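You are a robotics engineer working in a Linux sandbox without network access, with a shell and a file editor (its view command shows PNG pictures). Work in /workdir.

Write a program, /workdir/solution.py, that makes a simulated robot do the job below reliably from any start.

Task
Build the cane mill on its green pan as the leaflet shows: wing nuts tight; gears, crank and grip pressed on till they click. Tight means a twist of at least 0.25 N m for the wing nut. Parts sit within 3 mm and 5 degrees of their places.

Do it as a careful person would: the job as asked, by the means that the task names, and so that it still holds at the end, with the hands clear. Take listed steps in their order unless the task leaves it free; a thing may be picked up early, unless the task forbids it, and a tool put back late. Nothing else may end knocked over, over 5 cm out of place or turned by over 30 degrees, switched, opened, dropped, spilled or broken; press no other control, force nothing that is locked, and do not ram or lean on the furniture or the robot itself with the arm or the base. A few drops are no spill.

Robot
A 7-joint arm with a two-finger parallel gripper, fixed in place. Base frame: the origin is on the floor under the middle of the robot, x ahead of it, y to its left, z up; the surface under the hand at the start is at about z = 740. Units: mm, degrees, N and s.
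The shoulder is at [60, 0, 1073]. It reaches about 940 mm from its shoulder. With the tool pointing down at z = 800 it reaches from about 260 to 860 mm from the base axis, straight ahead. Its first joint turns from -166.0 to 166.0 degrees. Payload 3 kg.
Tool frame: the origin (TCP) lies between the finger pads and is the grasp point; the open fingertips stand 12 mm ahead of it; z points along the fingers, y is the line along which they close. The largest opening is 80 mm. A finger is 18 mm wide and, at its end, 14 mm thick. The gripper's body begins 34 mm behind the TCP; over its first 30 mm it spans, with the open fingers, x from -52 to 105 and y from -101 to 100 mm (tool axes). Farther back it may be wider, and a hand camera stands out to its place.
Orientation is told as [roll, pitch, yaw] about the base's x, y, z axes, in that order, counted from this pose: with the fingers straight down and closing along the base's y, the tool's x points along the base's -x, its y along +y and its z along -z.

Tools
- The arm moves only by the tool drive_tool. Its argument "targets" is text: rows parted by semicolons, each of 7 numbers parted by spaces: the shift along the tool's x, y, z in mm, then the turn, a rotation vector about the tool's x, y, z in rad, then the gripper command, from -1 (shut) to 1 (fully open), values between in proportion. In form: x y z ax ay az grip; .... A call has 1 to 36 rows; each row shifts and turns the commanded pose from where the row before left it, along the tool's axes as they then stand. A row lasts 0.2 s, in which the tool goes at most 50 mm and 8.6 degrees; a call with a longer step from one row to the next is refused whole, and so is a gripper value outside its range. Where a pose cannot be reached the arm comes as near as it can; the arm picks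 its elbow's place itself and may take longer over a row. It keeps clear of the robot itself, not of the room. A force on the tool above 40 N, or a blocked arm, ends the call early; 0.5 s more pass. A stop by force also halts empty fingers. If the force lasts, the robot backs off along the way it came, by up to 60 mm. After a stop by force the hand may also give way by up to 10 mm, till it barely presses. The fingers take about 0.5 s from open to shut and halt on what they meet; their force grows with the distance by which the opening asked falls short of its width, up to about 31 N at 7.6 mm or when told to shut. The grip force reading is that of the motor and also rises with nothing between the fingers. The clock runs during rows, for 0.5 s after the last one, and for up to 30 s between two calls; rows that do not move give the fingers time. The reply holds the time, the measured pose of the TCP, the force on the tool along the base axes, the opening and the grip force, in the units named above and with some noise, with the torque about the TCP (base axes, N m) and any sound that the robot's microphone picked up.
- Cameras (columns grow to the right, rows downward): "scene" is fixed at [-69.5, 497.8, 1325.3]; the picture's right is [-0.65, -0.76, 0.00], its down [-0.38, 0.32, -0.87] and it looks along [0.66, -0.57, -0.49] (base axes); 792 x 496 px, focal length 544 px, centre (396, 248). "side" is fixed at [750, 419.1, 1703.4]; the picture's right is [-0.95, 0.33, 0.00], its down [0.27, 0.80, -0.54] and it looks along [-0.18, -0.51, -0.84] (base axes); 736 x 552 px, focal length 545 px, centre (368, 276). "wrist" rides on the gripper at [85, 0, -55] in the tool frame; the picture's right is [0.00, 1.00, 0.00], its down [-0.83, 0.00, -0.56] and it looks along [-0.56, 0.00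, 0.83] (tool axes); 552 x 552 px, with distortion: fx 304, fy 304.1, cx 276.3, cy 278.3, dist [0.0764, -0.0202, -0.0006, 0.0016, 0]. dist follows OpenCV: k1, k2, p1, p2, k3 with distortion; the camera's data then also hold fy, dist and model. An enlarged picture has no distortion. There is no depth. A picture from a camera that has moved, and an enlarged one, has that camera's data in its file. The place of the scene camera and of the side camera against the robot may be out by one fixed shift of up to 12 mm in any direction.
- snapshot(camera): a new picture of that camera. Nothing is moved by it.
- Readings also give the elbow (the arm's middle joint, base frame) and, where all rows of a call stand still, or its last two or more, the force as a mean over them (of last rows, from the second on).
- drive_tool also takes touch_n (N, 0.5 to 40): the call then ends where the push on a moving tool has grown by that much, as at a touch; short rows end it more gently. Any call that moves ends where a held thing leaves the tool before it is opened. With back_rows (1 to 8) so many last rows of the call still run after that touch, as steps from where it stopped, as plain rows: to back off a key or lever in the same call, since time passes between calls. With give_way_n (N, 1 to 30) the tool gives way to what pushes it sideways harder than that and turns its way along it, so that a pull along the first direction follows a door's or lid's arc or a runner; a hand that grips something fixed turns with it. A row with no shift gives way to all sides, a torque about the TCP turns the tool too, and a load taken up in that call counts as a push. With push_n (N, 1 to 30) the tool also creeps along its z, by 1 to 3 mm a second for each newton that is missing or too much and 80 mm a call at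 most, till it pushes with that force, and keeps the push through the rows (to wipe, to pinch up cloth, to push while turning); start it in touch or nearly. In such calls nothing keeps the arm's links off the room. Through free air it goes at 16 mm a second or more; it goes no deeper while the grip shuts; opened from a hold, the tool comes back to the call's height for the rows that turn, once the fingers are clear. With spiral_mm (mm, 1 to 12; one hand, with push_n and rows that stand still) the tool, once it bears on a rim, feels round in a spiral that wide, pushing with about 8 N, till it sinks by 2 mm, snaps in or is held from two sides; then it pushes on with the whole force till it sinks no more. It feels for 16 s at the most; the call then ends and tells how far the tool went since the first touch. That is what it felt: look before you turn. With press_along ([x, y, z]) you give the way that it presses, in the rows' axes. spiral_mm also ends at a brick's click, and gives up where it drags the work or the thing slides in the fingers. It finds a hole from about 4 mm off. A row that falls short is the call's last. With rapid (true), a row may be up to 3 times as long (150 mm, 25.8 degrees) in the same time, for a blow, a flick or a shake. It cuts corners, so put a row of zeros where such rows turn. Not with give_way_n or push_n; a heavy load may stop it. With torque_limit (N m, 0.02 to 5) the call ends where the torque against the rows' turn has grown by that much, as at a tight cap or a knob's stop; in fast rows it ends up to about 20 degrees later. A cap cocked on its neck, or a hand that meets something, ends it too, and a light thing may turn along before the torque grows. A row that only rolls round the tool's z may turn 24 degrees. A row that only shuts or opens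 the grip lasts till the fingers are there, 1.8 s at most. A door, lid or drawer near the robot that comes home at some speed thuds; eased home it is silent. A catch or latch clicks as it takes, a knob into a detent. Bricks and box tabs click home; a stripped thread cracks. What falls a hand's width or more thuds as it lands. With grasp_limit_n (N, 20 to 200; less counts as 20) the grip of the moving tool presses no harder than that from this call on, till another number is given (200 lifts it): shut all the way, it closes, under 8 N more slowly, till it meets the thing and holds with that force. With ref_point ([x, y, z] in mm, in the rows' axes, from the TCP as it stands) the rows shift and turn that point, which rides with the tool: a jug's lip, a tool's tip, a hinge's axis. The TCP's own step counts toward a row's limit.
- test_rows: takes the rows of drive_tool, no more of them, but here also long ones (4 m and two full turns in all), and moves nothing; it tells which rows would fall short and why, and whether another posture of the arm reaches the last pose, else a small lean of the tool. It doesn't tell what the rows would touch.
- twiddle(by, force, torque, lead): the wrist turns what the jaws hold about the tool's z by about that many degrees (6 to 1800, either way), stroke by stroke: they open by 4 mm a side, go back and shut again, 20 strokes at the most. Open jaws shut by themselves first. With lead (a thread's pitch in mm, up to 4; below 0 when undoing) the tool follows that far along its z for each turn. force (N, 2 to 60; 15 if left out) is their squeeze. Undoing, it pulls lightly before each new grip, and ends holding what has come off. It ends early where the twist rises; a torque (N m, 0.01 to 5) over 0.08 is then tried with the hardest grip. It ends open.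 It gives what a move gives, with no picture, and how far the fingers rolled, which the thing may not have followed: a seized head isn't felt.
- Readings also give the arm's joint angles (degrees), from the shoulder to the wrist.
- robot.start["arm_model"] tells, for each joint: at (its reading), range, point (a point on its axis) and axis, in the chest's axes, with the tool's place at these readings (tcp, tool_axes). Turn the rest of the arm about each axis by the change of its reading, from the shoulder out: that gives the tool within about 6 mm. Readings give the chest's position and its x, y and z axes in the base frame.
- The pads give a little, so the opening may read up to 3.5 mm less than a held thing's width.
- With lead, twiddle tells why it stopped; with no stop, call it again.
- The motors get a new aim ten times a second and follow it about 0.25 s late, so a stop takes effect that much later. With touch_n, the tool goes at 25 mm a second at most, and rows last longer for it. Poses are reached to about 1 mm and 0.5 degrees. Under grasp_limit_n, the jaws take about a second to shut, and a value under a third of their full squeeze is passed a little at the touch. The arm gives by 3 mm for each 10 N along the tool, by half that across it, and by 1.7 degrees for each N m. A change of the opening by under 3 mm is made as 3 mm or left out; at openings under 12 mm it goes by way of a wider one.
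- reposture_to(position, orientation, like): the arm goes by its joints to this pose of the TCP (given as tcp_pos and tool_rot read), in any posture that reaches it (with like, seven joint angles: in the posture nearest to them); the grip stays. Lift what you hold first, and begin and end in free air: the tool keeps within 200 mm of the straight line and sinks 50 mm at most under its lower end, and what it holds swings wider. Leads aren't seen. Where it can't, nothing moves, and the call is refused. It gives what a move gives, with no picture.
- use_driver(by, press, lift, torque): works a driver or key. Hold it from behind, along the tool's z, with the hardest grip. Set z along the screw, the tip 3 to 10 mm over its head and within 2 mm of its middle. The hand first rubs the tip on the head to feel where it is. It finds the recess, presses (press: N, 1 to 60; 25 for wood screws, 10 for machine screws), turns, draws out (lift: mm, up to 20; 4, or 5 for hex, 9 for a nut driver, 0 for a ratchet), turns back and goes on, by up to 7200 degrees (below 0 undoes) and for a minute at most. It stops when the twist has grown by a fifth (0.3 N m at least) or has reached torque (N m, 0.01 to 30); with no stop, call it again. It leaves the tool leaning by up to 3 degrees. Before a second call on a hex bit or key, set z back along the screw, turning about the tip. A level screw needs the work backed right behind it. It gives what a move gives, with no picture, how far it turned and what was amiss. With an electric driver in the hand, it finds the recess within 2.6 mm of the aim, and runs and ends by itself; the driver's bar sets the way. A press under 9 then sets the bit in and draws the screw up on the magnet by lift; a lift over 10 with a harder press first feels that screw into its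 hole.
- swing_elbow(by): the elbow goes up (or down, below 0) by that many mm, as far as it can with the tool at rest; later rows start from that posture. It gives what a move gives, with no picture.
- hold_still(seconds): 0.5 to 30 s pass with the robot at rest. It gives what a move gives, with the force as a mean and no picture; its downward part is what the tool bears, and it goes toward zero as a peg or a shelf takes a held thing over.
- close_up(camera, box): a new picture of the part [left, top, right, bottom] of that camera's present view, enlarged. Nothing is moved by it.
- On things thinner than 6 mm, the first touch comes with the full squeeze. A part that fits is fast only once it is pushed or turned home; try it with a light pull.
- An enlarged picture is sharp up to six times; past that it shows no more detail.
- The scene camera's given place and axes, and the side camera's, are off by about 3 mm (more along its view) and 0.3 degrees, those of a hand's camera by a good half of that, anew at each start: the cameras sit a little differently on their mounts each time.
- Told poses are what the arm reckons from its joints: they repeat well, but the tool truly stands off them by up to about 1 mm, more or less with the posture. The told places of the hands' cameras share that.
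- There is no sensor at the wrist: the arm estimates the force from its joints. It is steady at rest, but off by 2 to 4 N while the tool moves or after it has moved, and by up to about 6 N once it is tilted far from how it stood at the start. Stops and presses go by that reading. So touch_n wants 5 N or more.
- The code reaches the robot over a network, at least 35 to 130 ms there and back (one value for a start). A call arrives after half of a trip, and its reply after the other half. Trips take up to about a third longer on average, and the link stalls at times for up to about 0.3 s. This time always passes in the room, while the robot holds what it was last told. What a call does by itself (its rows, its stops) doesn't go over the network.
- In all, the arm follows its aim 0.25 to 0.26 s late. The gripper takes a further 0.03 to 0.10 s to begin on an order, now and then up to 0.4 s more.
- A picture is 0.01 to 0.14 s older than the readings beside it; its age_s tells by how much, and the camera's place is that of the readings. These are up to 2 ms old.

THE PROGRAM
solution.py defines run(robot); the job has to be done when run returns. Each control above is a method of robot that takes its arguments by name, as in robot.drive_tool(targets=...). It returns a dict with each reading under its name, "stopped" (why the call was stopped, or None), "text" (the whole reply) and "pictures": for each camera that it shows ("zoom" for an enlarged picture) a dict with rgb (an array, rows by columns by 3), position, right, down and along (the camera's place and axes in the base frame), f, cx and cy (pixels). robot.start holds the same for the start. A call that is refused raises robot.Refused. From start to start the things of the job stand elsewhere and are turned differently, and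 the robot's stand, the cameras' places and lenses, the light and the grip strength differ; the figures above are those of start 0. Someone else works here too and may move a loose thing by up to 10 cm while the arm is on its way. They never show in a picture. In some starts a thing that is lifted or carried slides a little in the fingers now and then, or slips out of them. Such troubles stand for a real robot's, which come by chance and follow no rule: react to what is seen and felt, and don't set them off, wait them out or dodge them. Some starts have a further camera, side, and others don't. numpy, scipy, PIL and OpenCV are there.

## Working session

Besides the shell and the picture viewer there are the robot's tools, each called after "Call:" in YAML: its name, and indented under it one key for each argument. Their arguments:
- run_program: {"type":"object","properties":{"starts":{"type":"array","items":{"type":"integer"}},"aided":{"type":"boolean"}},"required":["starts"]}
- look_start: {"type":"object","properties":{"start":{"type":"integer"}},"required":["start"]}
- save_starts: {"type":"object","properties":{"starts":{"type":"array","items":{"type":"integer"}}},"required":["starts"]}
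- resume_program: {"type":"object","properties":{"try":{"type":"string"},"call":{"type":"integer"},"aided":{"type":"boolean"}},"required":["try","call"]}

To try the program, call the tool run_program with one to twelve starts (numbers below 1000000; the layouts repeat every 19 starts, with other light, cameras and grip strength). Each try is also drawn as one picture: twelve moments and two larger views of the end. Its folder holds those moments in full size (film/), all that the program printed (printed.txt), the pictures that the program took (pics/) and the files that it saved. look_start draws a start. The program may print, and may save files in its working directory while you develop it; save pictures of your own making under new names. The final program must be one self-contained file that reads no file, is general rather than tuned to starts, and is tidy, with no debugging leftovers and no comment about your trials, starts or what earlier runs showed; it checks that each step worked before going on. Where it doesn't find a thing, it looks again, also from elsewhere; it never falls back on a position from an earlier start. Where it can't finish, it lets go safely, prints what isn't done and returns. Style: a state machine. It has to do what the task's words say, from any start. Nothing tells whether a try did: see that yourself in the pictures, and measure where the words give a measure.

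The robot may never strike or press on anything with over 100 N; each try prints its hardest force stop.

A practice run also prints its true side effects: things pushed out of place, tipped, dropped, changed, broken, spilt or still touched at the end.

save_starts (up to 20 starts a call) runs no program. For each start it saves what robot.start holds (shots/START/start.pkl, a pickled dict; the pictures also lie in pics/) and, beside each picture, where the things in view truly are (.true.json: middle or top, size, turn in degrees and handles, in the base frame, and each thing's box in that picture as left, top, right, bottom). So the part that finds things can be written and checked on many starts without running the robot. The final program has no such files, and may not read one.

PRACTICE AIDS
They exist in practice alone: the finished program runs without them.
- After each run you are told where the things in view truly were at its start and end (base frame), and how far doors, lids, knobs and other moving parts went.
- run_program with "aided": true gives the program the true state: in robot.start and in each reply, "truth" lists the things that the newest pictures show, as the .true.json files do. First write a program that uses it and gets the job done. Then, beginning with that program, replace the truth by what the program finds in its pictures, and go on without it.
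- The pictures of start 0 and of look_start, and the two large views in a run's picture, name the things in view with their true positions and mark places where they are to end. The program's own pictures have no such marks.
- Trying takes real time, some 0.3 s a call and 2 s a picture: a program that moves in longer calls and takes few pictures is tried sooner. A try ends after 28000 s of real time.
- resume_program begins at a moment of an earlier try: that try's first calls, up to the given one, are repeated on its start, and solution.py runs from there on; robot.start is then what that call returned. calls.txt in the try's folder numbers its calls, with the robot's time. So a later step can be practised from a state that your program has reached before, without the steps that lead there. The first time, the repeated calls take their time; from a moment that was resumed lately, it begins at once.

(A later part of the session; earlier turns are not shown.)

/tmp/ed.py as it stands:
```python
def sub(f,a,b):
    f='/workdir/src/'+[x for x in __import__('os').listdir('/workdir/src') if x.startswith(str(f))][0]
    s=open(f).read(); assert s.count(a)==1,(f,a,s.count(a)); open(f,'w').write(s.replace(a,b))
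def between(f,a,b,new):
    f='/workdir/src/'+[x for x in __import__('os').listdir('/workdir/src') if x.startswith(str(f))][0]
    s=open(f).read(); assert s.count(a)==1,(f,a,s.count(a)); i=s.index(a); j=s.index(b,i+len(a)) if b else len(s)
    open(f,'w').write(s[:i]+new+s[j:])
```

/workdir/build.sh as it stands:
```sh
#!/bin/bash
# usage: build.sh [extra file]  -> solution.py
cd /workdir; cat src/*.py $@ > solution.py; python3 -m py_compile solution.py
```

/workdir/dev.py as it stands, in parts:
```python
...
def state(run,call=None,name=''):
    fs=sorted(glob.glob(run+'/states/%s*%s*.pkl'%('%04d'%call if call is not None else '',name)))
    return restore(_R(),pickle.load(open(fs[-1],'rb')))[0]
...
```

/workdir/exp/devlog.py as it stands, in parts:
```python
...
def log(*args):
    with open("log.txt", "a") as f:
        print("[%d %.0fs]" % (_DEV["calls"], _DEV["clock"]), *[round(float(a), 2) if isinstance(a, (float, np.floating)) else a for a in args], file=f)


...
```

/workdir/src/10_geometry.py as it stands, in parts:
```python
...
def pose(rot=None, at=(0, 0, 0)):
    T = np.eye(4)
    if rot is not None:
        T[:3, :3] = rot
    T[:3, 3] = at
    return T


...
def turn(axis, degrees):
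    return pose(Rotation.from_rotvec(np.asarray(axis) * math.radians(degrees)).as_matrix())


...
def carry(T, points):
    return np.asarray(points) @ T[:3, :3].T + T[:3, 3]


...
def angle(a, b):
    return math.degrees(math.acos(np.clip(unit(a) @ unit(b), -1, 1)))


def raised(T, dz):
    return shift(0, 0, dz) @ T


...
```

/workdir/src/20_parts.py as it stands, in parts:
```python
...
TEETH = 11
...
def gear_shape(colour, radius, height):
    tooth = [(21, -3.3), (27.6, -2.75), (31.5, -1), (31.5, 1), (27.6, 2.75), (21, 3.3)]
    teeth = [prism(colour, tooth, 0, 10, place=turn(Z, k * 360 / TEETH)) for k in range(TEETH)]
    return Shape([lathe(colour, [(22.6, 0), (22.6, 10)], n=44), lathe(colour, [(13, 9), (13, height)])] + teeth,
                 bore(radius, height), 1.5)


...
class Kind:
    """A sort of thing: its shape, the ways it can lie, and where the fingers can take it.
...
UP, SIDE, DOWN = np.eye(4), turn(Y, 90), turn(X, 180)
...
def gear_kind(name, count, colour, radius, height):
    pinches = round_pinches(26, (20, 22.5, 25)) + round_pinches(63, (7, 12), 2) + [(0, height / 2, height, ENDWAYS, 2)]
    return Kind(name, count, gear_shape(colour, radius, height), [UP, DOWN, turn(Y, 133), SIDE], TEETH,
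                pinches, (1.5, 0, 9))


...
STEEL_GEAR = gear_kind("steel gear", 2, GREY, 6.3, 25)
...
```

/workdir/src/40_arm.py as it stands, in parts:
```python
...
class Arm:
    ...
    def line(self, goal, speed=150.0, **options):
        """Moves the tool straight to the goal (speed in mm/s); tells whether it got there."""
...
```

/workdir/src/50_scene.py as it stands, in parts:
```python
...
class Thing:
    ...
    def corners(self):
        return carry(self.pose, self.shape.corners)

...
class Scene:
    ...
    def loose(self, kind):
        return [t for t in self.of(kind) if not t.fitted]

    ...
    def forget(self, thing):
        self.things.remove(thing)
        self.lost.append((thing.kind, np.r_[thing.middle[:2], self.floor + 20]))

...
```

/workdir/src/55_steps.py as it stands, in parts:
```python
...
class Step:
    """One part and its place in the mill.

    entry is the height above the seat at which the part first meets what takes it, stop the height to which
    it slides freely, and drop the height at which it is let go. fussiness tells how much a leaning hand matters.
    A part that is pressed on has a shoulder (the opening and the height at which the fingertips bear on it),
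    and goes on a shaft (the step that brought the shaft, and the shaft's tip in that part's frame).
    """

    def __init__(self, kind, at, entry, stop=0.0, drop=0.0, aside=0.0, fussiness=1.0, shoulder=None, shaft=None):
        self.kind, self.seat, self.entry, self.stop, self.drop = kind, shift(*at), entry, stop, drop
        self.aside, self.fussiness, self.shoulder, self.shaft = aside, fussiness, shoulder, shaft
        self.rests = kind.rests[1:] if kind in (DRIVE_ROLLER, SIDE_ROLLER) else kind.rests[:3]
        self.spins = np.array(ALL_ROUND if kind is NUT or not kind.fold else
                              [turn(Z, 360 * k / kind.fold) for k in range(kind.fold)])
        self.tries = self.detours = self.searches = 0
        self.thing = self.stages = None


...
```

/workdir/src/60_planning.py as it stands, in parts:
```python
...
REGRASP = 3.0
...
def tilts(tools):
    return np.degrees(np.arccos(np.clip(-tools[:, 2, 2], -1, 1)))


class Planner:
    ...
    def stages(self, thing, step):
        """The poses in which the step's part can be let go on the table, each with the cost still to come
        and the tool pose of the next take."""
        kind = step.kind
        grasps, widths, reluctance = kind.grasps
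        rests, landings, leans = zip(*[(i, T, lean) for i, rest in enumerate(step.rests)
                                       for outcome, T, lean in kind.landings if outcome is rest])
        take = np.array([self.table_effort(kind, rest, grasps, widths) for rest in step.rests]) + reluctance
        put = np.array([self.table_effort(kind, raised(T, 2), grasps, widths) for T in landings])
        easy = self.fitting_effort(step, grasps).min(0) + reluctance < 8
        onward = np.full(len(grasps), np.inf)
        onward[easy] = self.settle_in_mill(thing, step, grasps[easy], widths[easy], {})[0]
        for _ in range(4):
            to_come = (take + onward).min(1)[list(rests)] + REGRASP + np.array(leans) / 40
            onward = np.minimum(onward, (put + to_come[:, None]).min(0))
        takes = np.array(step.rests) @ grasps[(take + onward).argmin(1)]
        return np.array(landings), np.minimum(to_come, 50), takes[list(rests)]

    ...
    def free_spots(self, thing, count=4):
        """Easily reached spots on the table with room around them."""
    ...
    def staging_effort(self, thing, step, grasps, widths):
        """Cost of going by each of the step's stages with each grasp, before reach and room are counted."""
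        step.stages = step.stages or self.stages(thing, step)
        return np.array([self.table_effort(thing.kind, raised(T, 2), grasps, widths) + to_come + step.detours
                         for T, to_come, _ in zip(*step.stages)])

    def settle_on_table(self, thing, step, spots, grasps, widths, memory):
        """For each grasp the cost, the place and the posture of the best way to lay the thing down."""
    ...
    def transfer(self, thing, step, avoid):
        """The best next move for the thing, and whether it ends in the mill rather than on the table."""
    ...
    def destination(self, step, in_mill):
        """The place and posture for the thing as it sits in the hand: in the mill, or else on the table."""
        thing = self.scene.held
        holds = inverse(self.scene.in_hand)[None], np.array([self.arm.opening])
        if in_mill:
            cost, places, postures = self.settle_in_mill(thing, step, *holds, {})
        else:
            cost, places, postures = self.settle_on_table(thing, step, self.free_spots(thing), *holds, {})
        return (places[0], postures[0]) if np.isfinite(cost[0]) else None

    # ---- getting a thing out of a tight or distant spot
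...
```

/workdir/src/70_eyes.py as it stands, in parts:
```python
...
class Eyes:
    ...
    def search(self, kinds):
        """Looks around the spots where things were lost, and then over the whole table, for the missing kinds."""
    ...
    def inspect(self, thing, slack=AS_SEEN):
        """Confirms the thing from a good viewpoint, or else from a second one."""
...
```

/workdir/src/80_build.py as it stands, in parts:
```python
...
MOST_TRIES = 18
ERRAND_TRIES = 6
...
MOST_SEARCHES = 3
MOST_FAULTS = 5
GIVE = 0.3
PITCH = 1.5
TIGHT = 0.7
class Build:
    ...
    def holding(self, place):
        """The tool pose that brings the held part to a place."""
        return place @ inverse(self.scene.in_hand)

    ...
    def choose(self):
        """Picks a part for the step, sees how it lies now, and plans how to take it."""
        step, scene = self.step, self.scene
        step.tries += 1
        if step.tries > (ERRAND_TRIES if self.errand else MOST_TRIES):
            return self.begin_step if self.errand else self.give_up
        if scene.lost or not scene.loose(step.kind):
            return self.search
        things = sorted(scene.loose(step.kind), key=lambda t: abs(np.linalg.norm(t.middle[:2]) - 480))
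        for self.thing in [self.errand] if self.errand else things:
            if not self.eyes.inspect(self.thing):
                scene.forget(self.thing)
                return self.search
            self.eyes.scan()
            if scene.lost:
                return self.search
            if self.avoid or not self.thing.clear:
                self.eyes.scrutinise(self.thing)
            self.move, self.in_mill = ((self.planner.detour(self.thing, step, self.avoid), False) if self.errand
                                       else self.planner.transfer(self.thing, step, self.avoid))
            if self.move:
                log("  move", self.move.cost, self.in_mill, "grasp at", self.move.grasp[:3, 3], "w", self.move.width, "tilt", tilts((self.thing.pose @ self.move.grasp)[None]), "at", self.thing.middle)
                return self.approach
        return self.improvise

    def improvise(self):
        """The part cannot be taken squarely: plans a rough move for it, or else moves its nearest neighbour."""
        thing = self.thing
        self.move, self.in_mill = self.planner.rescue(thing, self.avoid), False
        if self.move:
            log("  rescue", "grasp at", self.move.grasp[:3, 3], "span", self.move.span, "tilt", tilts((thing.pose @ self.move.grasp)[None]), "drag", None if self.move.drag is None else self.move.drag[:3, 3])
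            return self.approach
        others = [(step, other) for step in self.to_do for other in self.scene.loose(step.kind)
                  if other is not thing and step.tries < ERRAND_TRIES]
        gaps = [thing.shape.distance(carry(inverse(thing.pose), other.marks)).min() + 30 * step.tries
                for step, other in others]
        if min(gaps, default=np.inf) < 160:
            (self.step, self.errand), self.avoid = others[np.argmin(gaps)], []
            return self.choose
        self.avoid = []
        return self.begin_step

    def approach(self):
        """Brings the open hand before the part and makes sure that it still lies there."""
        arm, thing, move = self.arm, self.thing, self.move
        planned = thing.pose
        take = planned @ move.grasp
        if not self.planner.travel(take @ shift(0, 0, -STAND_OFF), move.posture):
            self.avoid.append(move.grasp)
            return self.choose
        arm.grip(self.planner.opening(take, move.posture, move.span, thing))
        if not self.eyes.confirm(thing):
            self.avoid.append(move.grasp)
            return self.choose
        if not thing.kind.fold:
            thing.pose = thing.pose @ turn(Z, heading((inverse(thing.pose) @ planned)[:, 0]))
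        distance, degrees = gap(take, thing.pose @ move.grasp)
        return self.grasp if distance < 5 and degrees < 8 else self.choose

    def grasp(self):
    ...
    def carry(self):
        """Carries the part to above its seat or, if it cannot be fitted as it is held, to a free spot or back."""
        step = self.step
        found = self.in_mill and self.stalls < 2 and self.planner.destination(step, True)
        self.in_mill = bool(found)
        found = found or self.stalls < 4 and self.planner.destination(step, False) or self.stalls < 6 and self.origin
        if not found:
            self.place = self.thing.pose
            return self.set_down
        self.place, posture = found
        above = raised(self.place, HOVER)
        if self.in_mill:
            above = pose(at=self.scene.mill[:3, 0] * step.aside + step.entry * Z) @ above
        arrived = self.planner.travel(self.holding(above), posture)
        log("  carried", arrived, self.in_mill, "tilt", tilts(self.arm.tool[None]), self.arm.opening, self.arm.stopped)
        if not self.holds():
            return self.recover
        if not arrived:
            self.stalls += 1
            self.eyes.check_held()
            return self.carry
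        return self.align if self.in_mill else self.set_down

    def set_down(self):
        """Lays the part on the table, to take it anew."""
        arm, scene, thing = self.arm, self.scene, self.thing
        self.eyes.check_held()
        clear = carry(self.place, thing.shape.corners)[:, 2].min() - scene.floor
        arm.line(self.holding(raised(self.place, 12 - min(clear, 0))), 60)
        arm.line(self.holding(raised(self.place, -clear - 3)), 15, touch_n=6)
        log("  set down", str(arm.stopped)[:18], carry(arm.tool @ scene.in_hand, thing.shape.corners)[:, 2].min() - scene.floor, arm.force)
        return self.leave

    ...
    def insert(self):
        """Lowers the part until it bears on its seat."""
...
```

View /workdir/tmp/a.png

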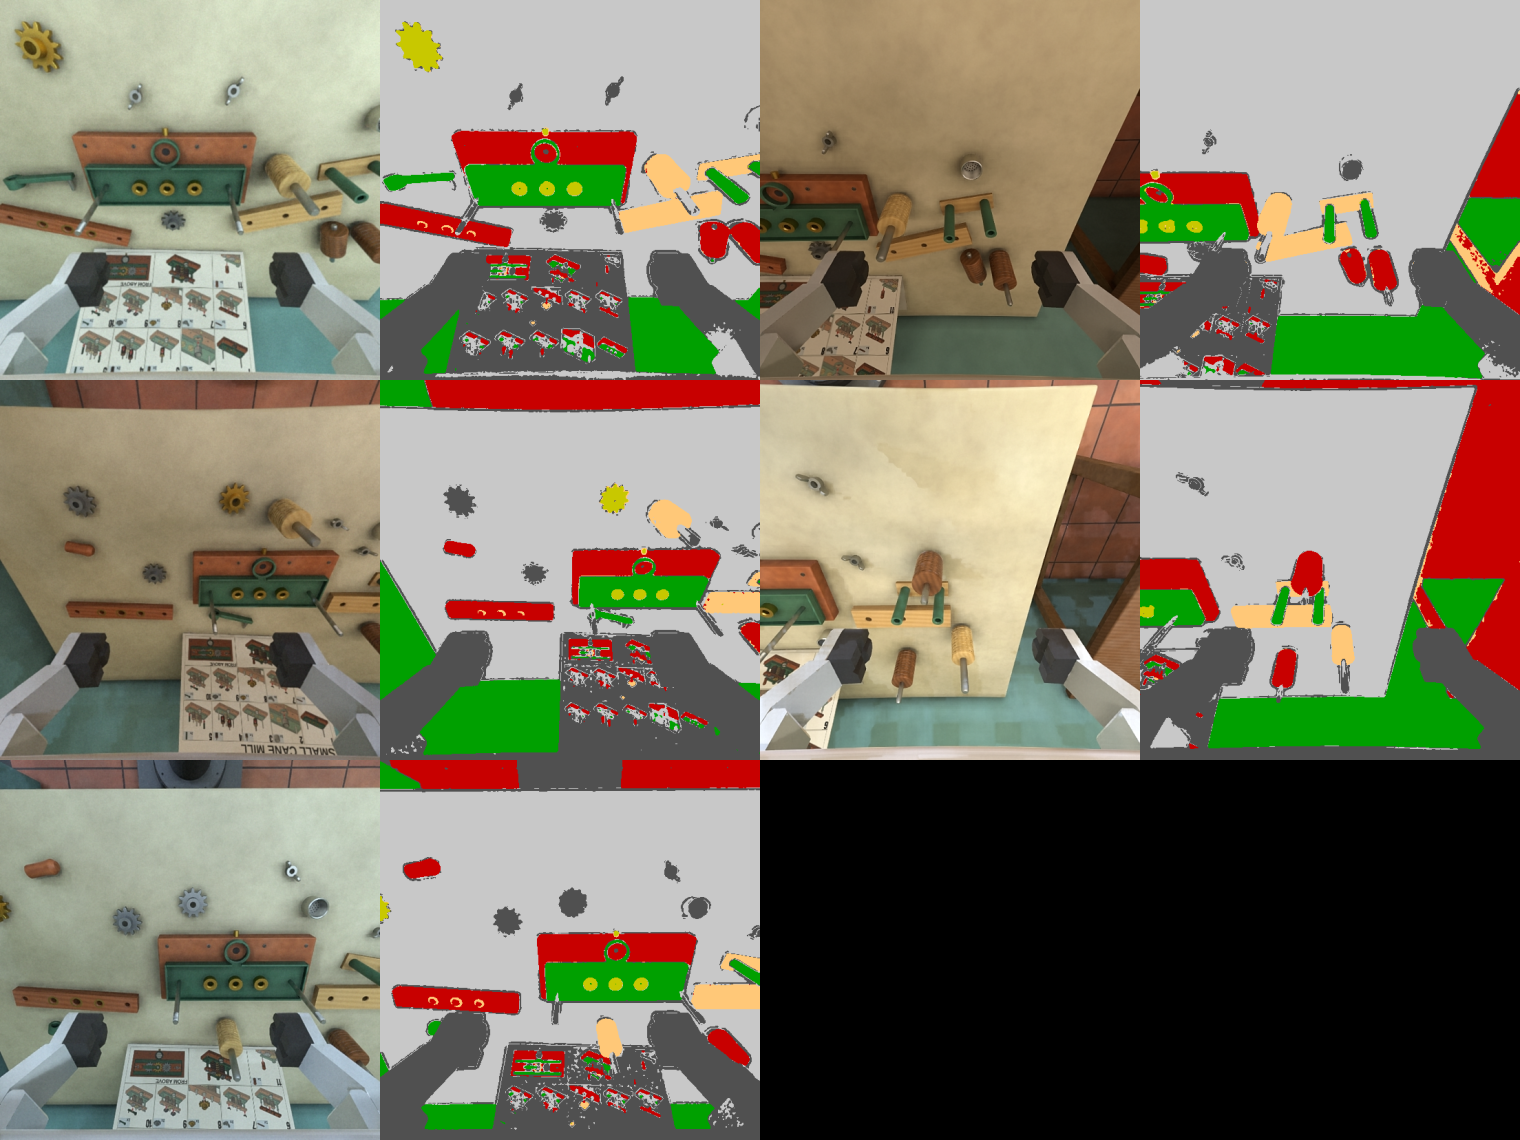

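```bash
cd /workdir && cat > /tmp/e6.py <<'EOF'
import sys; sys.path.insert(0,'/tmp')
from ed import *
sub('20','''    return Kind(name, count, gear_shape(colour, radius, height), [UP, DOWN, turn(Y, 133), SIDE], TEETH,
                pinches, (1.5, 0, 9))
''','''    propped = turn(Y, 90 + math.degrees(math.atan2(18, height - 10)))
    return Kind(name, count, gear_shape(colour, radius, height), [UP, DOWN, SIDE, propped], TEETH, pinches, (1.5, 0, 8))
''')
between('60','''        rests, landings, leans = zip(''','''        take = np.array([self.table_effort''','''        ways = [(i, raised(T, drop), lean / 40 + drop / 8) for i, rest in enumerate(step.rests)
                for outcome, T, lean in kind.landings if outcome is rest
                for drop in ((0, 15, 30) if i == 0 and lean >= 45 and kind.shape.radius < 40 else (0,))]
        rests, landings, risks = (np.array(column) for column in zip(*ways))
        for failed in step.letdowns:
            risks += 2 * (rests == rests[failed]) + 2 * (np.arange(len(ways)) == failed)
''')
sub('60','''(take + onward).min(1)[list(rests)] + REGRASP + np.array(leans) / 40''','''(take + onward).min(1)[rests] + REGRASP + risks''')
sub('60','''return np.array(landings), np.minimum(to_come, 50), takes[list(rests)]''','''return landings, np.minimum(to_come, 50), takes[rests]''')
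sub('60','''            cost, places, postures = self.settle_on_table(thing, step, self.free_spots(thing), *holds, {})
''','''            cost, places, postures = self.settle_on_table(thing, step, self.free_spots(thing), *holds, {})
            step.stage = self.staging_effort(thing, step, *holds).argmin() if np.isfinite(cost[0]) else None
''')
sub('55','''        self.thing = self.stages = None
''','''        self.thing = self.stages = self.stage = None
        self.letdowns = []
''')
sub('55','''the shaft's tip in that part's frame).
''','''the shaft's tip in that part's frame).
    stages are the ways of laying the part down to take it anew; letdowns lists those after which it toppled.
''')
sub('80','''            self.place = self.thing.pose
            return self.set_down
''','''            self.place = raised(self.thing.pose, self.scene.floor - self.thing.corners[:, 2].min())
            return self.set_down
''')
sub('80','''        arm.line(self.holding(raised(self.place, -clear - 3)), 15, touch_n=6)
''','''        arm.line(self.holding(raised(self.place, -clear - 3 if clear < 5 else 1)), 15, touch_n=6)
''')
sub('80','''        self.avoid = []
        return self.begin_step if self.errand else self.choose

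''','''        self.avoid = []
        return self.watch

    def watch(self):
        """Sees how the part has come to rest, and shuns a way of laying it down that has not worked."""
        scene, step, thing = self.scene, self.step, self.thing
        spot, lean = thing.middle, angle(thing.pose[:3, 2], Z)
        if not self.eyes.inspect(thing):
            scene.forget(thing)
            self.eyes.search([thing.kind])
        as_meant = any(np.linalg.norm(t.middle - spot) < 130 and abs(angle(t.pose[:3, 2], Z) - lean) < 20
                       for t in scene.loose(thing.kind))
        log("  watched", as_meant, step.stage, lean, [angle(t.pose[:3, 2], Z) for t in scene.loose(thing.kind)])
        if step.stage is not None and not as_meant:
            step.letdowns.append(step.stage)
            step.stages = None
        step.stage = None
        return self.begin_step if self.errand else self.choose

''')
sub('80','''MOST_FAULTS = 5
''','''MOST_FAULTS = 5
MOST_SECONDS = 3600
''')
sub('80','''        if step.tries > (ERRAND_TRIES if self.errand else MOST_TRIES):
''','''        if self.arm.reply["clock"] > MOST_SECONDS:
            return self.give_up
        if step.tries > (ERRAND_TRIES if self.errand else MOST_TRIES):
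''')
EOF
python3 /tmp/e6.py; python3 final.py; cat resume.sh; cat exp/x1.py; cat > /tmp/t1.py <<'EOF'
import sys; sys.path.insert(0,'/tmp'); from c import *
b=state('runs/033_start52',645-2,'choose'); t=b.scene.loose(STEEL_GEAR)[0]
for i,r in enumerate(STEEL_GEAR.rests): print(i,[(lean,round(carry(T,STEEL_GEAR.centre)[2]-carry(r,STEEL_GEAR.centre)[2])) for rest,T,lean in STEEL_GEAR.landings if rest is r])
m,im=b.planner.transfer(t,b.step,[]); print(m.cost,im,tilts((t.pose@m.grasp)[None]))
e=b.planner.staging_effort(t,b.step,m.grasp[None],np.array([m.width]))[:,0]
for k in np.argsort(e)[:5]: L=b.step.stages[0][k]; print(k,e[k],angle(L[:3,2],Z),carry(L,t.shape.corners)[:,2].min(),tilts((L@m.grasp)[None]))
EOF
python3 /tmp/t1.py; ls runs/033_start52/states | grep 064
```

```text
2515 lines
#!/bin/bash
# usage: resume.sh states/file.pkl [extra.py]: builds a solution that goes on from that state
cd /workdir
python3 - "$1" > /tmp/resume_tail.py <<'P'
import sys,base64,zlib
print("\n\n_STATE=%r\ndef run(robot):\n    import zlib,base64\n    b,s=restore(Counted(robot),_pickle.loads(zlib.decompress(base64.b64decode(_STATE))))\n    (globals().get('experiment') or Build.run)(b,s)"%base64.b64encode(zlib.compress(open(sys.argv[1],'rb').read())))
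P
./build.sh exp/devlog.py $2 /tmp/resume_tail.py


def experiment(b, s):
    arm = b.arm
    def attempt(name, q):
        q = np.radians(q)
        T = arm.kinematics.forward(q[None])[2][0]
        ok = arm.repose(T, q, 0)
        log(name, ok, T[:3, 3], np.degrees(q).round(), "->", np.degrees(arm.posture).round())
        return ok
    home = np.degrees(arm.posture)
    goal = np.array([-47, 24, 6, 105, 59, 63, 60.0])
    for name, q in (("quarter", home + (goal - home) / 4), ("tenth", home + (goal - home) / 10),
                    ("no j7", np.r_[goal[:6], home[6]]), ("j7 only", np.r_[home[:6], -120]),
                    ("in", home + (0, -15, 0, 30, 0, 0, 0)), ("in2", home + (0, -30, 0, 60, 0, -10, 0))):
        if attempt(name, q):
            if name.startswith("in"):
                attempt("  then goal", goal)
            attempt("  back", home)
0 [(0, 0), (15, 8), (30, 15), (45, 20), (60, 23), (15, 8), (30, 15), (45, 20), (60, 23), (15, 8), (30, 15), (45, 20), (60, 23), (15, 8), (30, 14), (45, 19), (60, 22)]
1 [(0, 0), (15, 3), (30, 4), (45, 7), (60, 11), (75, 14), (15, 3), (30, 4), (45, 7), (60, 11), (75, 14), (15, 3), (30, 4), (45, 7), (60, 11), (75, 14), (15, 3), (30, 4), (45, 6), (60, 10), (75, 13)]
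2 [(0, 0)]
3 [(0, 0), (15, 1), (30, 3), (45, 6), (60, 8), (75, 9), (15, 1), (30, 3), (45, 6), (60, 8), (75, 9), (15, 5), (30, 9), (45, 10)]
16.480451544708338 False [0.01]
33 13.007634213825664 180.0 0.0 [0.]
34 13.983661936903573 165.00000000000003 0.0 [15.]
39 13.983661936903573 165.00000000000003 0.0 [15.]
44 14.061508197786974 165.00000000000003 0.0 [15.]
49 14.061508197786974 165.00000000000003 0.0 [15.]
0064_approach.pkl
0064_improvise.pkl
0640_search.pkl
0643_choose.pkl
0646_approach.pkl
0649_grasp.pkl
```

```bash
cd /workdir && cat > /tmp/t1.py <<'EOF'
import sys; sys.path.insert(0,'/tmp'); from c import *
b=state('runs/033_start52',673,'choose'); t=b.scene.loose(STEEL_GEAR)[0]; b.step.detours=0
for rnd in range(4):
    m,im=b.planner.transfer(t,b.step,[]); print(m.cost,im,tilts((t.pose@m.grasp)[None]),m.width)
    e=b.planner.staging_effort(t,b.step,m.grasp[None],np.array([m.width]))[:,0]
    for k in np.argsort(e)[:2]: L=b.step.stages[0][k]; print('   ',k,e[k],angle(L[:3,2],Z),carry(L,t.shape.corners)[:,2].min(),tilts((L@m.grasp)[None]))
    b.step.letdowns.append(e.argmin()); b.step.stages=None
EOF
python3 /tmp/t1.py; ./resume.sh runs/033_start52/states/0640_search.pkl
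```

```text
13.099280098419287 False [30.01] 63
    54 7.785411991603441 89.99999999999999 0.0 [60.]
    24 11.466250099442114 59.999999999999986 30.000000000000004 [90.]
16.819195207773436 False [30.01] 63
    24 11.466250099442114 59.999999999999986 30.000000000000004 [90.]
    54 11.785411991603441 89.99999999999999 0.0 [60.]
17.09928009841929 False [30.01] 63
    54 11.785411991603441 89.99999999999999 0.0 [60.]
    24 15.466250099442114 59.999999999999986 30.000000000000004 [90.]
20.819195207773436 False [30.01] 63
    24 15.466250099442114 59.999999999999986 30.000000000000004 [90.]
    54 15.785411991603441 89.99999999999999 0.0 [60.]
```

Call:
resume_program:
  try: "033_start52"
  call: 640
  aided: true

```text
start 52: the program ran to its end; ended at 1276 s after 228 calls; force stops 0; side effects: none; picture: runs/035_start52/film.png
truly, at the start (base frame, mm): side roller middle [718.0, 429.0, 767.0], turned 175.0 degrees; side roller middle [848.0, 217.0, 810.0], turned 19.0 degrees; drive roller middle [562.0, 126.0, 767.0], turned 82.0 degrees; spacer sleeve middle [554.0, 323.0, 796.0], turned -104.0 degrees; spacer sleeve middle [535.0, 245.0, 796.0], turned -104.0 degrees; mill bridge middle [704.0, -519.0, 750.0], turned -92.0 degrees; juice strainer middle [743.0, -54.0, 756.0], turned -6.0 degrees; wing nut middle [486.0, 16.0, 751.0], turned -79.0 degrees; wing nut middle [472.0, 125.0, 751.0], turned -77.0 degrees; brass gear middle [396.0, -362.0, 754.0], turned -25.0 degrees; steel gear middle [780.0, -136.0, 752.0], turned 99.0 degrees; steel gear middle [566.0, -504.0, 752.0], turned 110.0 degrees; mill crank middle [461.0, -103.0, 752.0], turned -98.0 degrees; crank grip middle [828.0, -439.0, 754.0], turned 89.0 degrees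; peg board middle [545.0, 284.0, 754.0], turned -104.0 degrees
truly, at the end (base frame, mm): side roller middle [632.0, -44.0, 852.0], turned -160.0 degrees; side roller middle [632.0, -156.0, 852.0], turned 140.0 degrees; drive roller middle [632.0, -100.0, 865.0], turned 24.0 degrees; spacer sleeve middle [632.0, -225.0, 828.0], turned -12.0 degrees; spacer sleeve middle [632.0, 25.0, 828.0], turned 145.0 degrees; mill bridge middle [632.0, -100.0, 886.0], turned 90.0 degrees; juice strainer middle [561.0, -99.0, 786.0], turned -7.0 degrees; wing nut middle [632.0, -225.0, 907.0], turned 122.0 degrees; wing nut middle [632.0, 25.0, 907.0], turned 38.0 degrees; brass gear middle [633.0, -101.0, 911.0], turned -57.0 degrees; steel gear middle [632.0, -157.0, 910.0], turned -88.0 degrees; steel gear middle [632.0, -43.0, 910.0], turned 144.0 degrees; mill crank middle [632.0, -154.0, 947.0], turned -90.0 degrees; crank grip middle [632.0, -211.0, 967.0], turned -111.0 degrees
Done.
```

```bash
cd /workdir && grep -v 'posture\|STATE' runs/035_start52/log.txt | head -48 | cut -c1-150
```

```text
[643 957s]   recognise steel gear 1.29 0.87 [ 797. -208.  752.] 1.0
[643 957s] missing []
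[645 960s]   confirm steel gear 0.9 0 [ 0.5 -0.6  0.2] 0.49
[646 960s]   move 16.49 False grasp at [-0. -0.  4.] w 63 tilt [0.] at [ 797.7 -208.8  752.2]
[649 969s]   confirm steel gear 0.81 0 [ 0.2  0.2 -0.1] 0.2
[652 974s]   at grasp None [ 0.4  0.2 -0.1] [2.1 2.3 1.6]
[653 975s]   width 62.4 63 36.8 [2.2 2.  1.9]
[655 977s]   held 0.77 [-0.3  0.3 -0.1] [ 0.2 -0.  -0.2]
[660 995s]   carried True False tilt [0.5] 62.4 None
[661 995s]   held 0.81 [0.  0.  0.2] [-0.1  0.1 -0.1]
[663 997s]   set down stopped in row 5:  0.11 [1.1 0.6 2.9]
[668 1004s]   confirm steel gear 0.91 0 [-0.7  0.2  0. ] 0.7
[668 1004s]   watched True 33 180.0 [179.95299308734297]
[670 1006s]   confirm steel gear 0.9 0 [0.5 0.2 0.1] 0.04
[671 1006s]   move 13.85 False grasp at [-1.5  0.   4.4] w 63 tilt [30.] at [ 409.  -367.8  752.2]
[675 1012s]   confirm steel gear 0.83 0 [-0.1  0.1 -0.1] 0.7
[678 1017s]   at grasp None [-0.3  0.   0.2] [ 2.8 -0.5  0.4]
[679 1019s]   width 62.8 63 37.1 [ 2.6 -0.5  0.4]
[681 1021s]   held 0.86 [ 0.3 -0.4  0.1] [ 0.   0.5 -0.3]
[685 1031s]   carried True False tilt [60.6] 62.8 None
[686 1031s]   held 0.9 [-0.1  0.2 -0.3] [ 0.  -0.1 -0.1]
[688 1034s]   set down stopped in row 5:  0.6 [ 3.1 -2.   2.8]
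[692 1038s]   confirm steel gear 0.18 0 [ 0.4  7.4 -0. ] 5.41
[694 1040s]   confirm steel gear 0.16 0 [ 1.5 21.3 -0. ] 0.1
[697 1044s]   recognise steel gear 1.27 0.86 [ 423. -342.  752.] 1.0
[697 1044s]   watched False 54 90.0 [179.98946025267378]
[700 1049s]   confirm steel gear 0.91 0 [-0.2 -0.6  0.1] 0.71
[701 1049s]   move 18.99 False grasp at [-1.5  0.   4.4] w 63 tilt [30.1] at [ 423.  -342.3  752.2]
[705 1058s]   confirm steel gear 0.77 0 [ 0.7 -0.  -0.1] 0.77
[708 1062s]   at grasp None [ 0.4  0.5 -0.5] [1.  0.7 2.8]
[709 1064s]   width 62.4 63 36.6 [1.1 0.9 2.5]
[711 1066s]   held 0.87 [-0.2  0.5 -0. ] [0.2 0.4 0.1]
[716 1076s]   carried True False tilt [90.1] 62.4 None
[717 1076s]   held 0.9 [ 0.2  0.3 -0.3] [-0.1 -0.1 -0.6]
[719 1078s]   set down None 31.31 [ 3.3 -1.5 -0.2]
[723 1082s]   confirm steel gear 0.15 0 [ 0.1 -8.  -0. ] 2.17
[725 1086s]   confirm steel gear 0.18 0 [-10.3   1.9  -0. ] 4.42
[729 1091s]   recognise steel gear 1.3 0.81 [ 387. -368.  752.] 1.0
[729 1091s]   watched True 24 0.0 [0.011770527845104661]
[731 1095s]   confirm steel gear 0.83 0 [0.9 0.2 0.2] 0.31
[732 1095s]   move 0.0 True grasp at [ 0.  0. 23.] w 26 tilt [0.1] at [ 387.6 -367.9  752.4]
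[736 1099s]   confirm steel gear 0.85 0 [-0.4 -0.2 -0.1] 0.73
[739 1104s]   at grasp None [-0.1 -0.3 -0.3] [1.6 1.7 2.5]
[740 1105s]   width 25.2 26 36.7 [2.3 1.8 2.3]
[742 1107s]   held 0.87 [-0.2  0.4 -0.3] [-0.1  0.1  0.1]
[746 1121s]   carried True True tilt [0.1] 25.2 None
[747 1121s]   held 0.88 [-0.1 -0.1 -0.1] [ 0.   0.  -0.2]
[750 1124s]   hover [ 0.4  0.  -0.3] [-0.2  0.3 -0.1]
```

```bash
cd /workdir; ls; wc -l src/*.py; cat src/20_parts.py
```

```text
__pycache__
build.sh
dev.py
exp
final.py
lg.sh
lib0.py
mont.py
pics
resume.sh
runs
shots
solution.py
src
start0
stitch.py
tmp
   217 src/10_geometry.py
    68 src/15_hand.py
   216 src/20_parts.py
   186 src/30_vision.py
   190 src/35_finding.py
   178 src/40_arm.py
    84 src/50_scene.py
    39 src/55_steps.py
   456 src/60_planning.py
   419 src/70_eyes.py
   494 src/80_build.py
  2547 total


# ---------------------------------------------------------------- the things on the table

TEETH = 11
BUSHING_X, STUD_X, RING_Y, PIN_X, BOARD_HEIGHT = 56.0, 125.0, -71.0, 111.0, 7.8
ALONG_X = turn(Z, 90) @ turn(X, 90)


def base_shape(walls):
    """The mill's base; without its walls only the crisp edges are left."""
    plain = dict(outline=walls)
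    solids = [block(GREEN, -155, 155, -46, 46, 29, 40, outline=False),
              block(RED, -169.5, 169.5, -99.5, 54.8, 0, 29, **plain),
              block(GREEN, -155, 155, 42.5, 46, 29, 49, **plain),
              lathe(GREEN, [(27, 30), (27, 42)], y=RING_Y)]
    for side in (-1, 1):
        solids += [block(GREEN, *sorted((side * 151.5, side * 155)), -42.3, 42.3, 29, 49, **plain),
                   block(GREEN, *sorted((side * 12, side * 155)), -46, -42.5, 29, 49, **plain),
                   lathe(GREY, [(5, 40), (5, 174), (4, 176)], side * STUD_X, n=24)]
    bushings = (-BUSHING_X, 0, BUSHING_X)
    solids += [lathe(BRASS, [(15, 40), (15, 54)], x) for x in bushings]
    screws = [rim(4, 30.8, x, -82) for x in (-150, -60, 60, 150)]
    return Shape(solids, [rim(8.1, 54, x) for x in bushings] + [rim(23.3, 42, y=RING_Y)] + screws)


def leaflet_shape():
    """The leaning card with its prop, the boxes ruled on it and its most colourful drawings."""
    lean = turn(X, 90 - 28)
    drawings = [[(-89, 39), (-16, 11), (7, 31), (-3, 69), (-70, 87)]]
    drawings += [[(x - 35, y + 8), (x + 17, y - 11), (x + 34, y), (x + 22, y + 12), (x - 22, y + 22)]
                 for x in (-162, -81, 0, 81, 162) for y in (112, 201)]
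    rules = [((-202, y), (202, y)) for y in (8, 97, 186)] + [((x, 97), (x, 270)) for x in (-121.3, -40.5, 40.5, 121.3)]
    return Shape([block(GREY, -210.5, 210.5, 0, 297, -1.5, 0, place=lean),
                  prism(OTHER, [(8, 0), (160, 0), (136, 242)], -170, 170, place=ALONG_X, outline=False),
                  block(RED, 52, 192, 16.5, 81, 0, 0.3, place=lean)]
                 + [prism(RED, corners, 0, 0.3, place=lean, outline=False) for corners in drawings],
                 [carry(lean, [[(*a, 0.4), (*b, 0.4), Z, Z] for a, b in rules])], 4)


def roller_shape(colour, radius, length):
    return Shape([lathe(colour, [(26, 12), (27, 13.5), (27, 90.5), (26, 92)]),
                  lathe(GREY, [(4.4, 0), (6, 2.5), (6, 14)]),
                  lathe(GREY, [(radius, 90), (radius, length - 4), (radius - 2.4, length)])])


def bridge_shape():
    holes = [(10.5, 0)] + [(r, side * x) for side in (-1, 1) for r, x in ((8.6, BUSHING_X), (7.3, STUD_X))]
    rings = [(14.5, 0), (12.5, -BUSHING_X), (12.5, BUSHING_X)]
    return Shape([block(RED, -149.9, 149.9, -22.9, 22.9, 0.2, 19.8)],
                 [rim(r, 20, x) for r, x in holes + rings] + [rim(r, 0, x, facing=-1) for r, x in holes])


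def nut_shape():
    wing = [(9, 2.6), (17.4, 5.8), (24.3, 14.9), (21.8, 22.5), (15.3, 22.3), (9, 13.2)]
    wings = [prism(GREY, wing, -1.9, 1.9, place=turn(Z, side) @ turn(X, 90)) for side in (0, 180)]
    return Shape([lathe(GREY, [(10, 0), (10, 12.2)])] + wings, [rim(5.3, 12.2), rim(6.2, 0, facing=-1)], 1.0)


def gear_shape(colour, radius, height):
    tooth = [(21, -3.3), (27.6, -2.75), (31.5, -1), (31.5, 1), (27.6, 2.75), (21, 3.3)]
    teeth = [prism(colour, tooth, 0, 10, place=turn(Z, k * 360 / TEETH)) for k in range(TEETH)]
    return Shape([lathe(colour, [(22.6, 0), (22.6, 10)], n=44), lathe(colour, [(13, 9), (13, height)])] + teeth,
                 bore(radius, height), 1.5)


def crank_shape():
    section = [(y + 2.7 * math.cos(a), z + 2.7 * math.sin(a))
               for k, (y, z) in enumerate(((6.3, 9.3), (-6.3, 9.3), (-6.3, 2.7), (6.3, 2.7)))
               for a in np.radians(90 * k + np.arange(0, 91, 30))]
    return Shape([prism(GREEN, section, 10, 121.5, place=ALONG_X), lathe(GREEN, [(15, 0), (15, 22)]),
                  lathe(GREY, [(4, 10), (4, 40.5), (3, 42)], PIN_X, n=24)], bore(8.3, 22), 1.5)


def grip_shape():
    return Shape([lathe(RED, [(13, 0), (13, 31)]), lathe(RED, [(13, 30.9), (14.9, 49.2), (9, 58)])],
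                 [rim(6.1, 0, facing=-1)], 1.5)


def bore(radius, height):
    return [rim(radius, height), rim(radius, 0, facing=-1)]


class Kind:
    """A sort of thing: its shape, the ways it can lie, and where the fingers can take it.

    fold is the number of turns about z that leave it looking the same, 0 if it is round;
    a pinch is (x, z, width, turns from y to the directions of closing, reluctance); tugs only serve to drag it;
    weight is (newtons, x, z of the centre of mass).
    """

    def __init__(self, name, count, shape, rests, fold, pinches=(), weight=(0.0, 0, 0), tugs=(), reversible=False):
        self.name, self.count, self.shape, self.fold = name, count, shape, fold
        self.pinches, self.tugs = list(pinches), list(tugs)
        self.weight, self.centre = weight[0], np.array([weight[1], 0.0, weight[2]])
        self.colour = shape.solids[0].colour
        self.rests = [self.laid(R) for R in rests]
        self.flips = [np.eye(4)] + [about(shape.middle, turn(X, 180))] * reversible

    def laid(self, R):
        """The thing turned by R, with its middle over the origin and its lowest point at z = 0."""
        middle = carry(R, self.shape.middle)
        return shift(-middle[0], -middle[1], -carry(R, self.shape.corners)[:, 2].min()) @ R

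    def landings(self):
        """Each rest with the poses from which the thing, once let go, settles into it, and their lean."""
        found = []
        for rest in self.rests:
            found.append((rest, rest, 0))
            for axis in (X, -X, Y, -Y):
                leaning = [self.laid(turn(axis, lean) @ rest) for lean in range(0, 91, 15)]
                heights = np.array([carry(T, self.centre)[2] for T in leaning])
                found += [(rest, leaning[k], 15 * k) for k in range(1, 6)
                          if np.diff(heights)[:k + 1].min() > 0.15 and heights[k] - heights[0] < 35]
        return found

    def yaws(self, rest):
        """Turns about the vertical that cover all the looks of the thing as it lies."""
        if abs(rest[2, 2]) < 0.99:
            return np.arange(0, 360, 10)
        return np.arange(0, 360 / self.fold, 10) if self.fold else [0]

    def attitudes(self):
        """Turns that cover all the looks of the thing, however it lies."""
        step = 10 if self.shape.radius > 45 else 16
        k = np.arange(41000 // step ** 2) + 0.5
        leans = np.degrees(np.arccos(1 - 2 * k / len(k) / len(self.flips)))
        spins = np.arange(0, 360 / self.fold, step) if self.fold else [0]
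        angles = [(yaw, lean, spin) for yaw, lean in zip(137.508 * k, leans) for spin in spins]
        return Rotation.from_euler("ZYZ", angles, degrees=True).as_matrix()

    def settled(self, T):
        """The pose in which the thing comes to rest, over the same spot, when let go at T just above z = 0."""
        rest = min(self.landings, key=lambda landing: angle(landing[1][2, :3], T[2, :3]))[0]
        return shift(*carry(T, self.shape.middle)[:2], 0) @ self.laid(swing(T[:3, :3] @ rest[2, :3], Z) @ T)

    def grasps(self):
        return self.holds(self.pinches)

    def rough_grasps(self):
        return self.holds(self.pinches + self.tugs)

    def holds(self, pinches):
        """Tool poses in the thing's frame at which only the pads touch it, their widths and reluctance."""
        skin, found = self.shape.skin(2.5), []
        leans = np.array([turn(Y, a) @ pose(POINTING_DOWN) @ shift(0, 0, -PAD_MIDDLE) for a in np.arange(0, 360, 7.5)])
        for x, z, width, directions, reluctance in pinches:
            free = None
            for direction in directions:
                tools = shift(x, 0, z) @ direction @ leans
                if free is None or directions is not ALL_ROUND:
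                    free = np.ones(len(tools), bool)
                    for back, wider in ((0, 2.5), (10, 8), (20, 8), (35, 8)):
                        body, fingers = hand_clearance(tools @ shift(0, 0, -back), np.full(len(tools), width + wider),
                                                       0, skin, 4)
                        free &= (body > 2.5) & (fingers > 0.4)
                found += [(tool, width, reluctance) for tool in tools[free]]
        return tuple(np.array(column) for column in zip(*found))


UP, SIDE, DOWN = np.eye(4), turn(Y, 90), turn(X, 180)
ALL_ROUND = [turn(Z, k * 180 / TEETH) for k in range(2 * TEETH)]
ACROSS, ALONG, ENDWAYS = [UP, turn(Z, 180)], [turn(Z, 90), turn(Z, -90)], [turn(X, 90), turn(X, -90)]
BY_THE_TIPS = [turn(Z, roll) @ shift(0, y, 0) @ along for roll in (0, 15, -15) for y in (2, -2) for along in ALONG]
TUG = 10.0


def round_pinches(width, heights, reluctance=0.0):
    return [(0, z, width, ALL_ROUND, reluctance + 0.2 * i) for i, z in enumerate(heights)]


def gear_kind(name, count, colour, radius, height):
    pinches = round_pinches(26, (20, 22.5, 25)) + round_pinches(63, (7, 12), 2) + [(0, height / 2, height, ENDWAYS, 2)]
    propped = turn(Y, 90 + math.degrees(math.atan2(18, height - 10)))
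    return Kind(name, count, gear_shape(colour, radius, height), [UP, DOWN, SIDE, propped], TEETH, pinches, (1.5, 0, 8))


BASE = Kind("base", 1, base_shape(True), [UP], 1)
BASE_EDGES = base_shape(False)
LEAFLET = Kind("leaflet", 1, leaflet_shape(), [UP], 1)
RACK = Kind("roller rack", 1, Shape([block(PALE, -120, 120, -30, 30, 0, 18.8)]), [UP], 2)
BOARD = Kind("peg board", 1, Shape([block(PALE, -60, 60, -20, 20, 0, BOARD_HEIGHT)] + [
    lathe(OTHER, [(4.5, 7), (4.5, 28)], x, n=12, outline=False) for x in (-40, 40)]), [UP], 2)
STRAINER = Kind("strainer", 1, Shape([lathe(GREY, [(19.5, 0), (21, 1.6), (21, 32)])], [rim(18, 32)], 1.5),
                [UP, SIDE, DOWN], 0, round_pinches(42, (25, 20, 16, 10)) + [(0, 16, 32, ENDWAYS, 2)], (0.5, 0, 12))
DRIVE_ROLLER = Kind("drive roller", 1, roller_shape(PALE, 8, 165), [UP, SIDE], 0,
                    round_pinches(16, (140, 152, 124, 108)) + round_pinches(54, (80, 66, 52, 38, 24), 0.8),
                    (2.5, 0, 68), round_pinches(12, (2,), TUG))
SIDE_ROLLER = Kind("side roller", 2, roller_shape(RED, 6, 140), [UP, SIDE], 0,
                   round_pinches(12, (126, 132, 116, 106)) + round_pinches(54, (80, 66, 52, 38, 24), 0.8),
                   (2, 0, 60), round_pinches(12, (2,), TUG))
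SLEEVE = Kind("sleeve", 2, Shape([lathe(GREEN, [(11, 0), (11, 96)])], bore(7.5, 96), 1.5), [UP, SIDE], 0,
              round_pinches(22, (92, 84, 66, 48)) + round_pinches(22, (4, 12, 30)), (0.5, 0, 48), reversible=True)
BRIDGE = Kind("bridge", 1, bridge_shape(), [UP, DOWN, turn(X, 90), turn(X, -90)], 2,
              [(x, z, 46, ACROSS, abs(x) / 40 + abs(z - 12) / 10)
               for x in (-80, -37, -20, 0, 20, 37, 80) for z in (12, 16, 8)]
              + [(x, 10, 20, ENDWAYS, 2) for x in (-28, 28)],
              (1.8, 0, 10), [(x, 12, 46, ACROSS, TUG) for x in (-140, -110, 110, 140)])
NUT = Kind("wing nut", 2, nut_shape(), [UP, turn(X, 127), *[turn(X, 90) @ turn(Z, a) for a in (0, 17, -17)], DOWN], 2,
           [(0, z, 20, ACROSS, abs(z - 11.5)) for z in (11.5, 13, 9.5, 6)]
           + [(0, 15, 48.6, ALONG, 3), (0, 15, 48.6, BY_THE_TIPS, 4), (0, 10, 48.6, BY_THE_TIPS, 4.5)], (0.3, 0, 8))
BRASS_GEAR = gear_kind("brass gear", 1, BRASS, 8.3, 28)
STEEL_GEAR = gear_kind("steel gear", 2, GREY, 6.3, 25)
CRANK = Kind("crank", 1, crank_shape(), [UP, turn(Y, 3) @ turn(X, 90), turn(Y, 3) @ turn(X, -90)], 1,
             [(0, 12, 30, ACROSS, 0), (0, 15, 30, ACROSS, 0.3), (45, 10.5, 18, ACROSS, 1.5)]
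             + [(PIN_X, z, 8, ALONG, 0.6) for z in (27, 33)] + [(0, z, 30, ALONG, 1) for z in (22, 25)]
             + [(x, 6, 12, ENDWAYS, 1) for x in (30, 48, 70, 92)] + [(0, 11, 22, ENDWAYS, 1.5)], (1.5, 48, 9))
GRIP = Kind("grip", 1, grip_shape(), [UP, turn(Y, 88), DOWN], 0,
            round_pinches(29.5, (49,)) + round_pinches(26, (24, 14), 0.3) + [(0, 29, 58, ENDWAYS, 2)], (0.3, 0, 31),
            round_pinches(26, (2,), TUG))
KINDS = [BASE, BRIDGE, RACK, DRIVE_ROLLER, SIDE_ROLLER, CRANK, BOARD, SLEEVE,
         BRASS_GEAR, STEEL_GEAR, GRIP, STRAINER, NUT]
```

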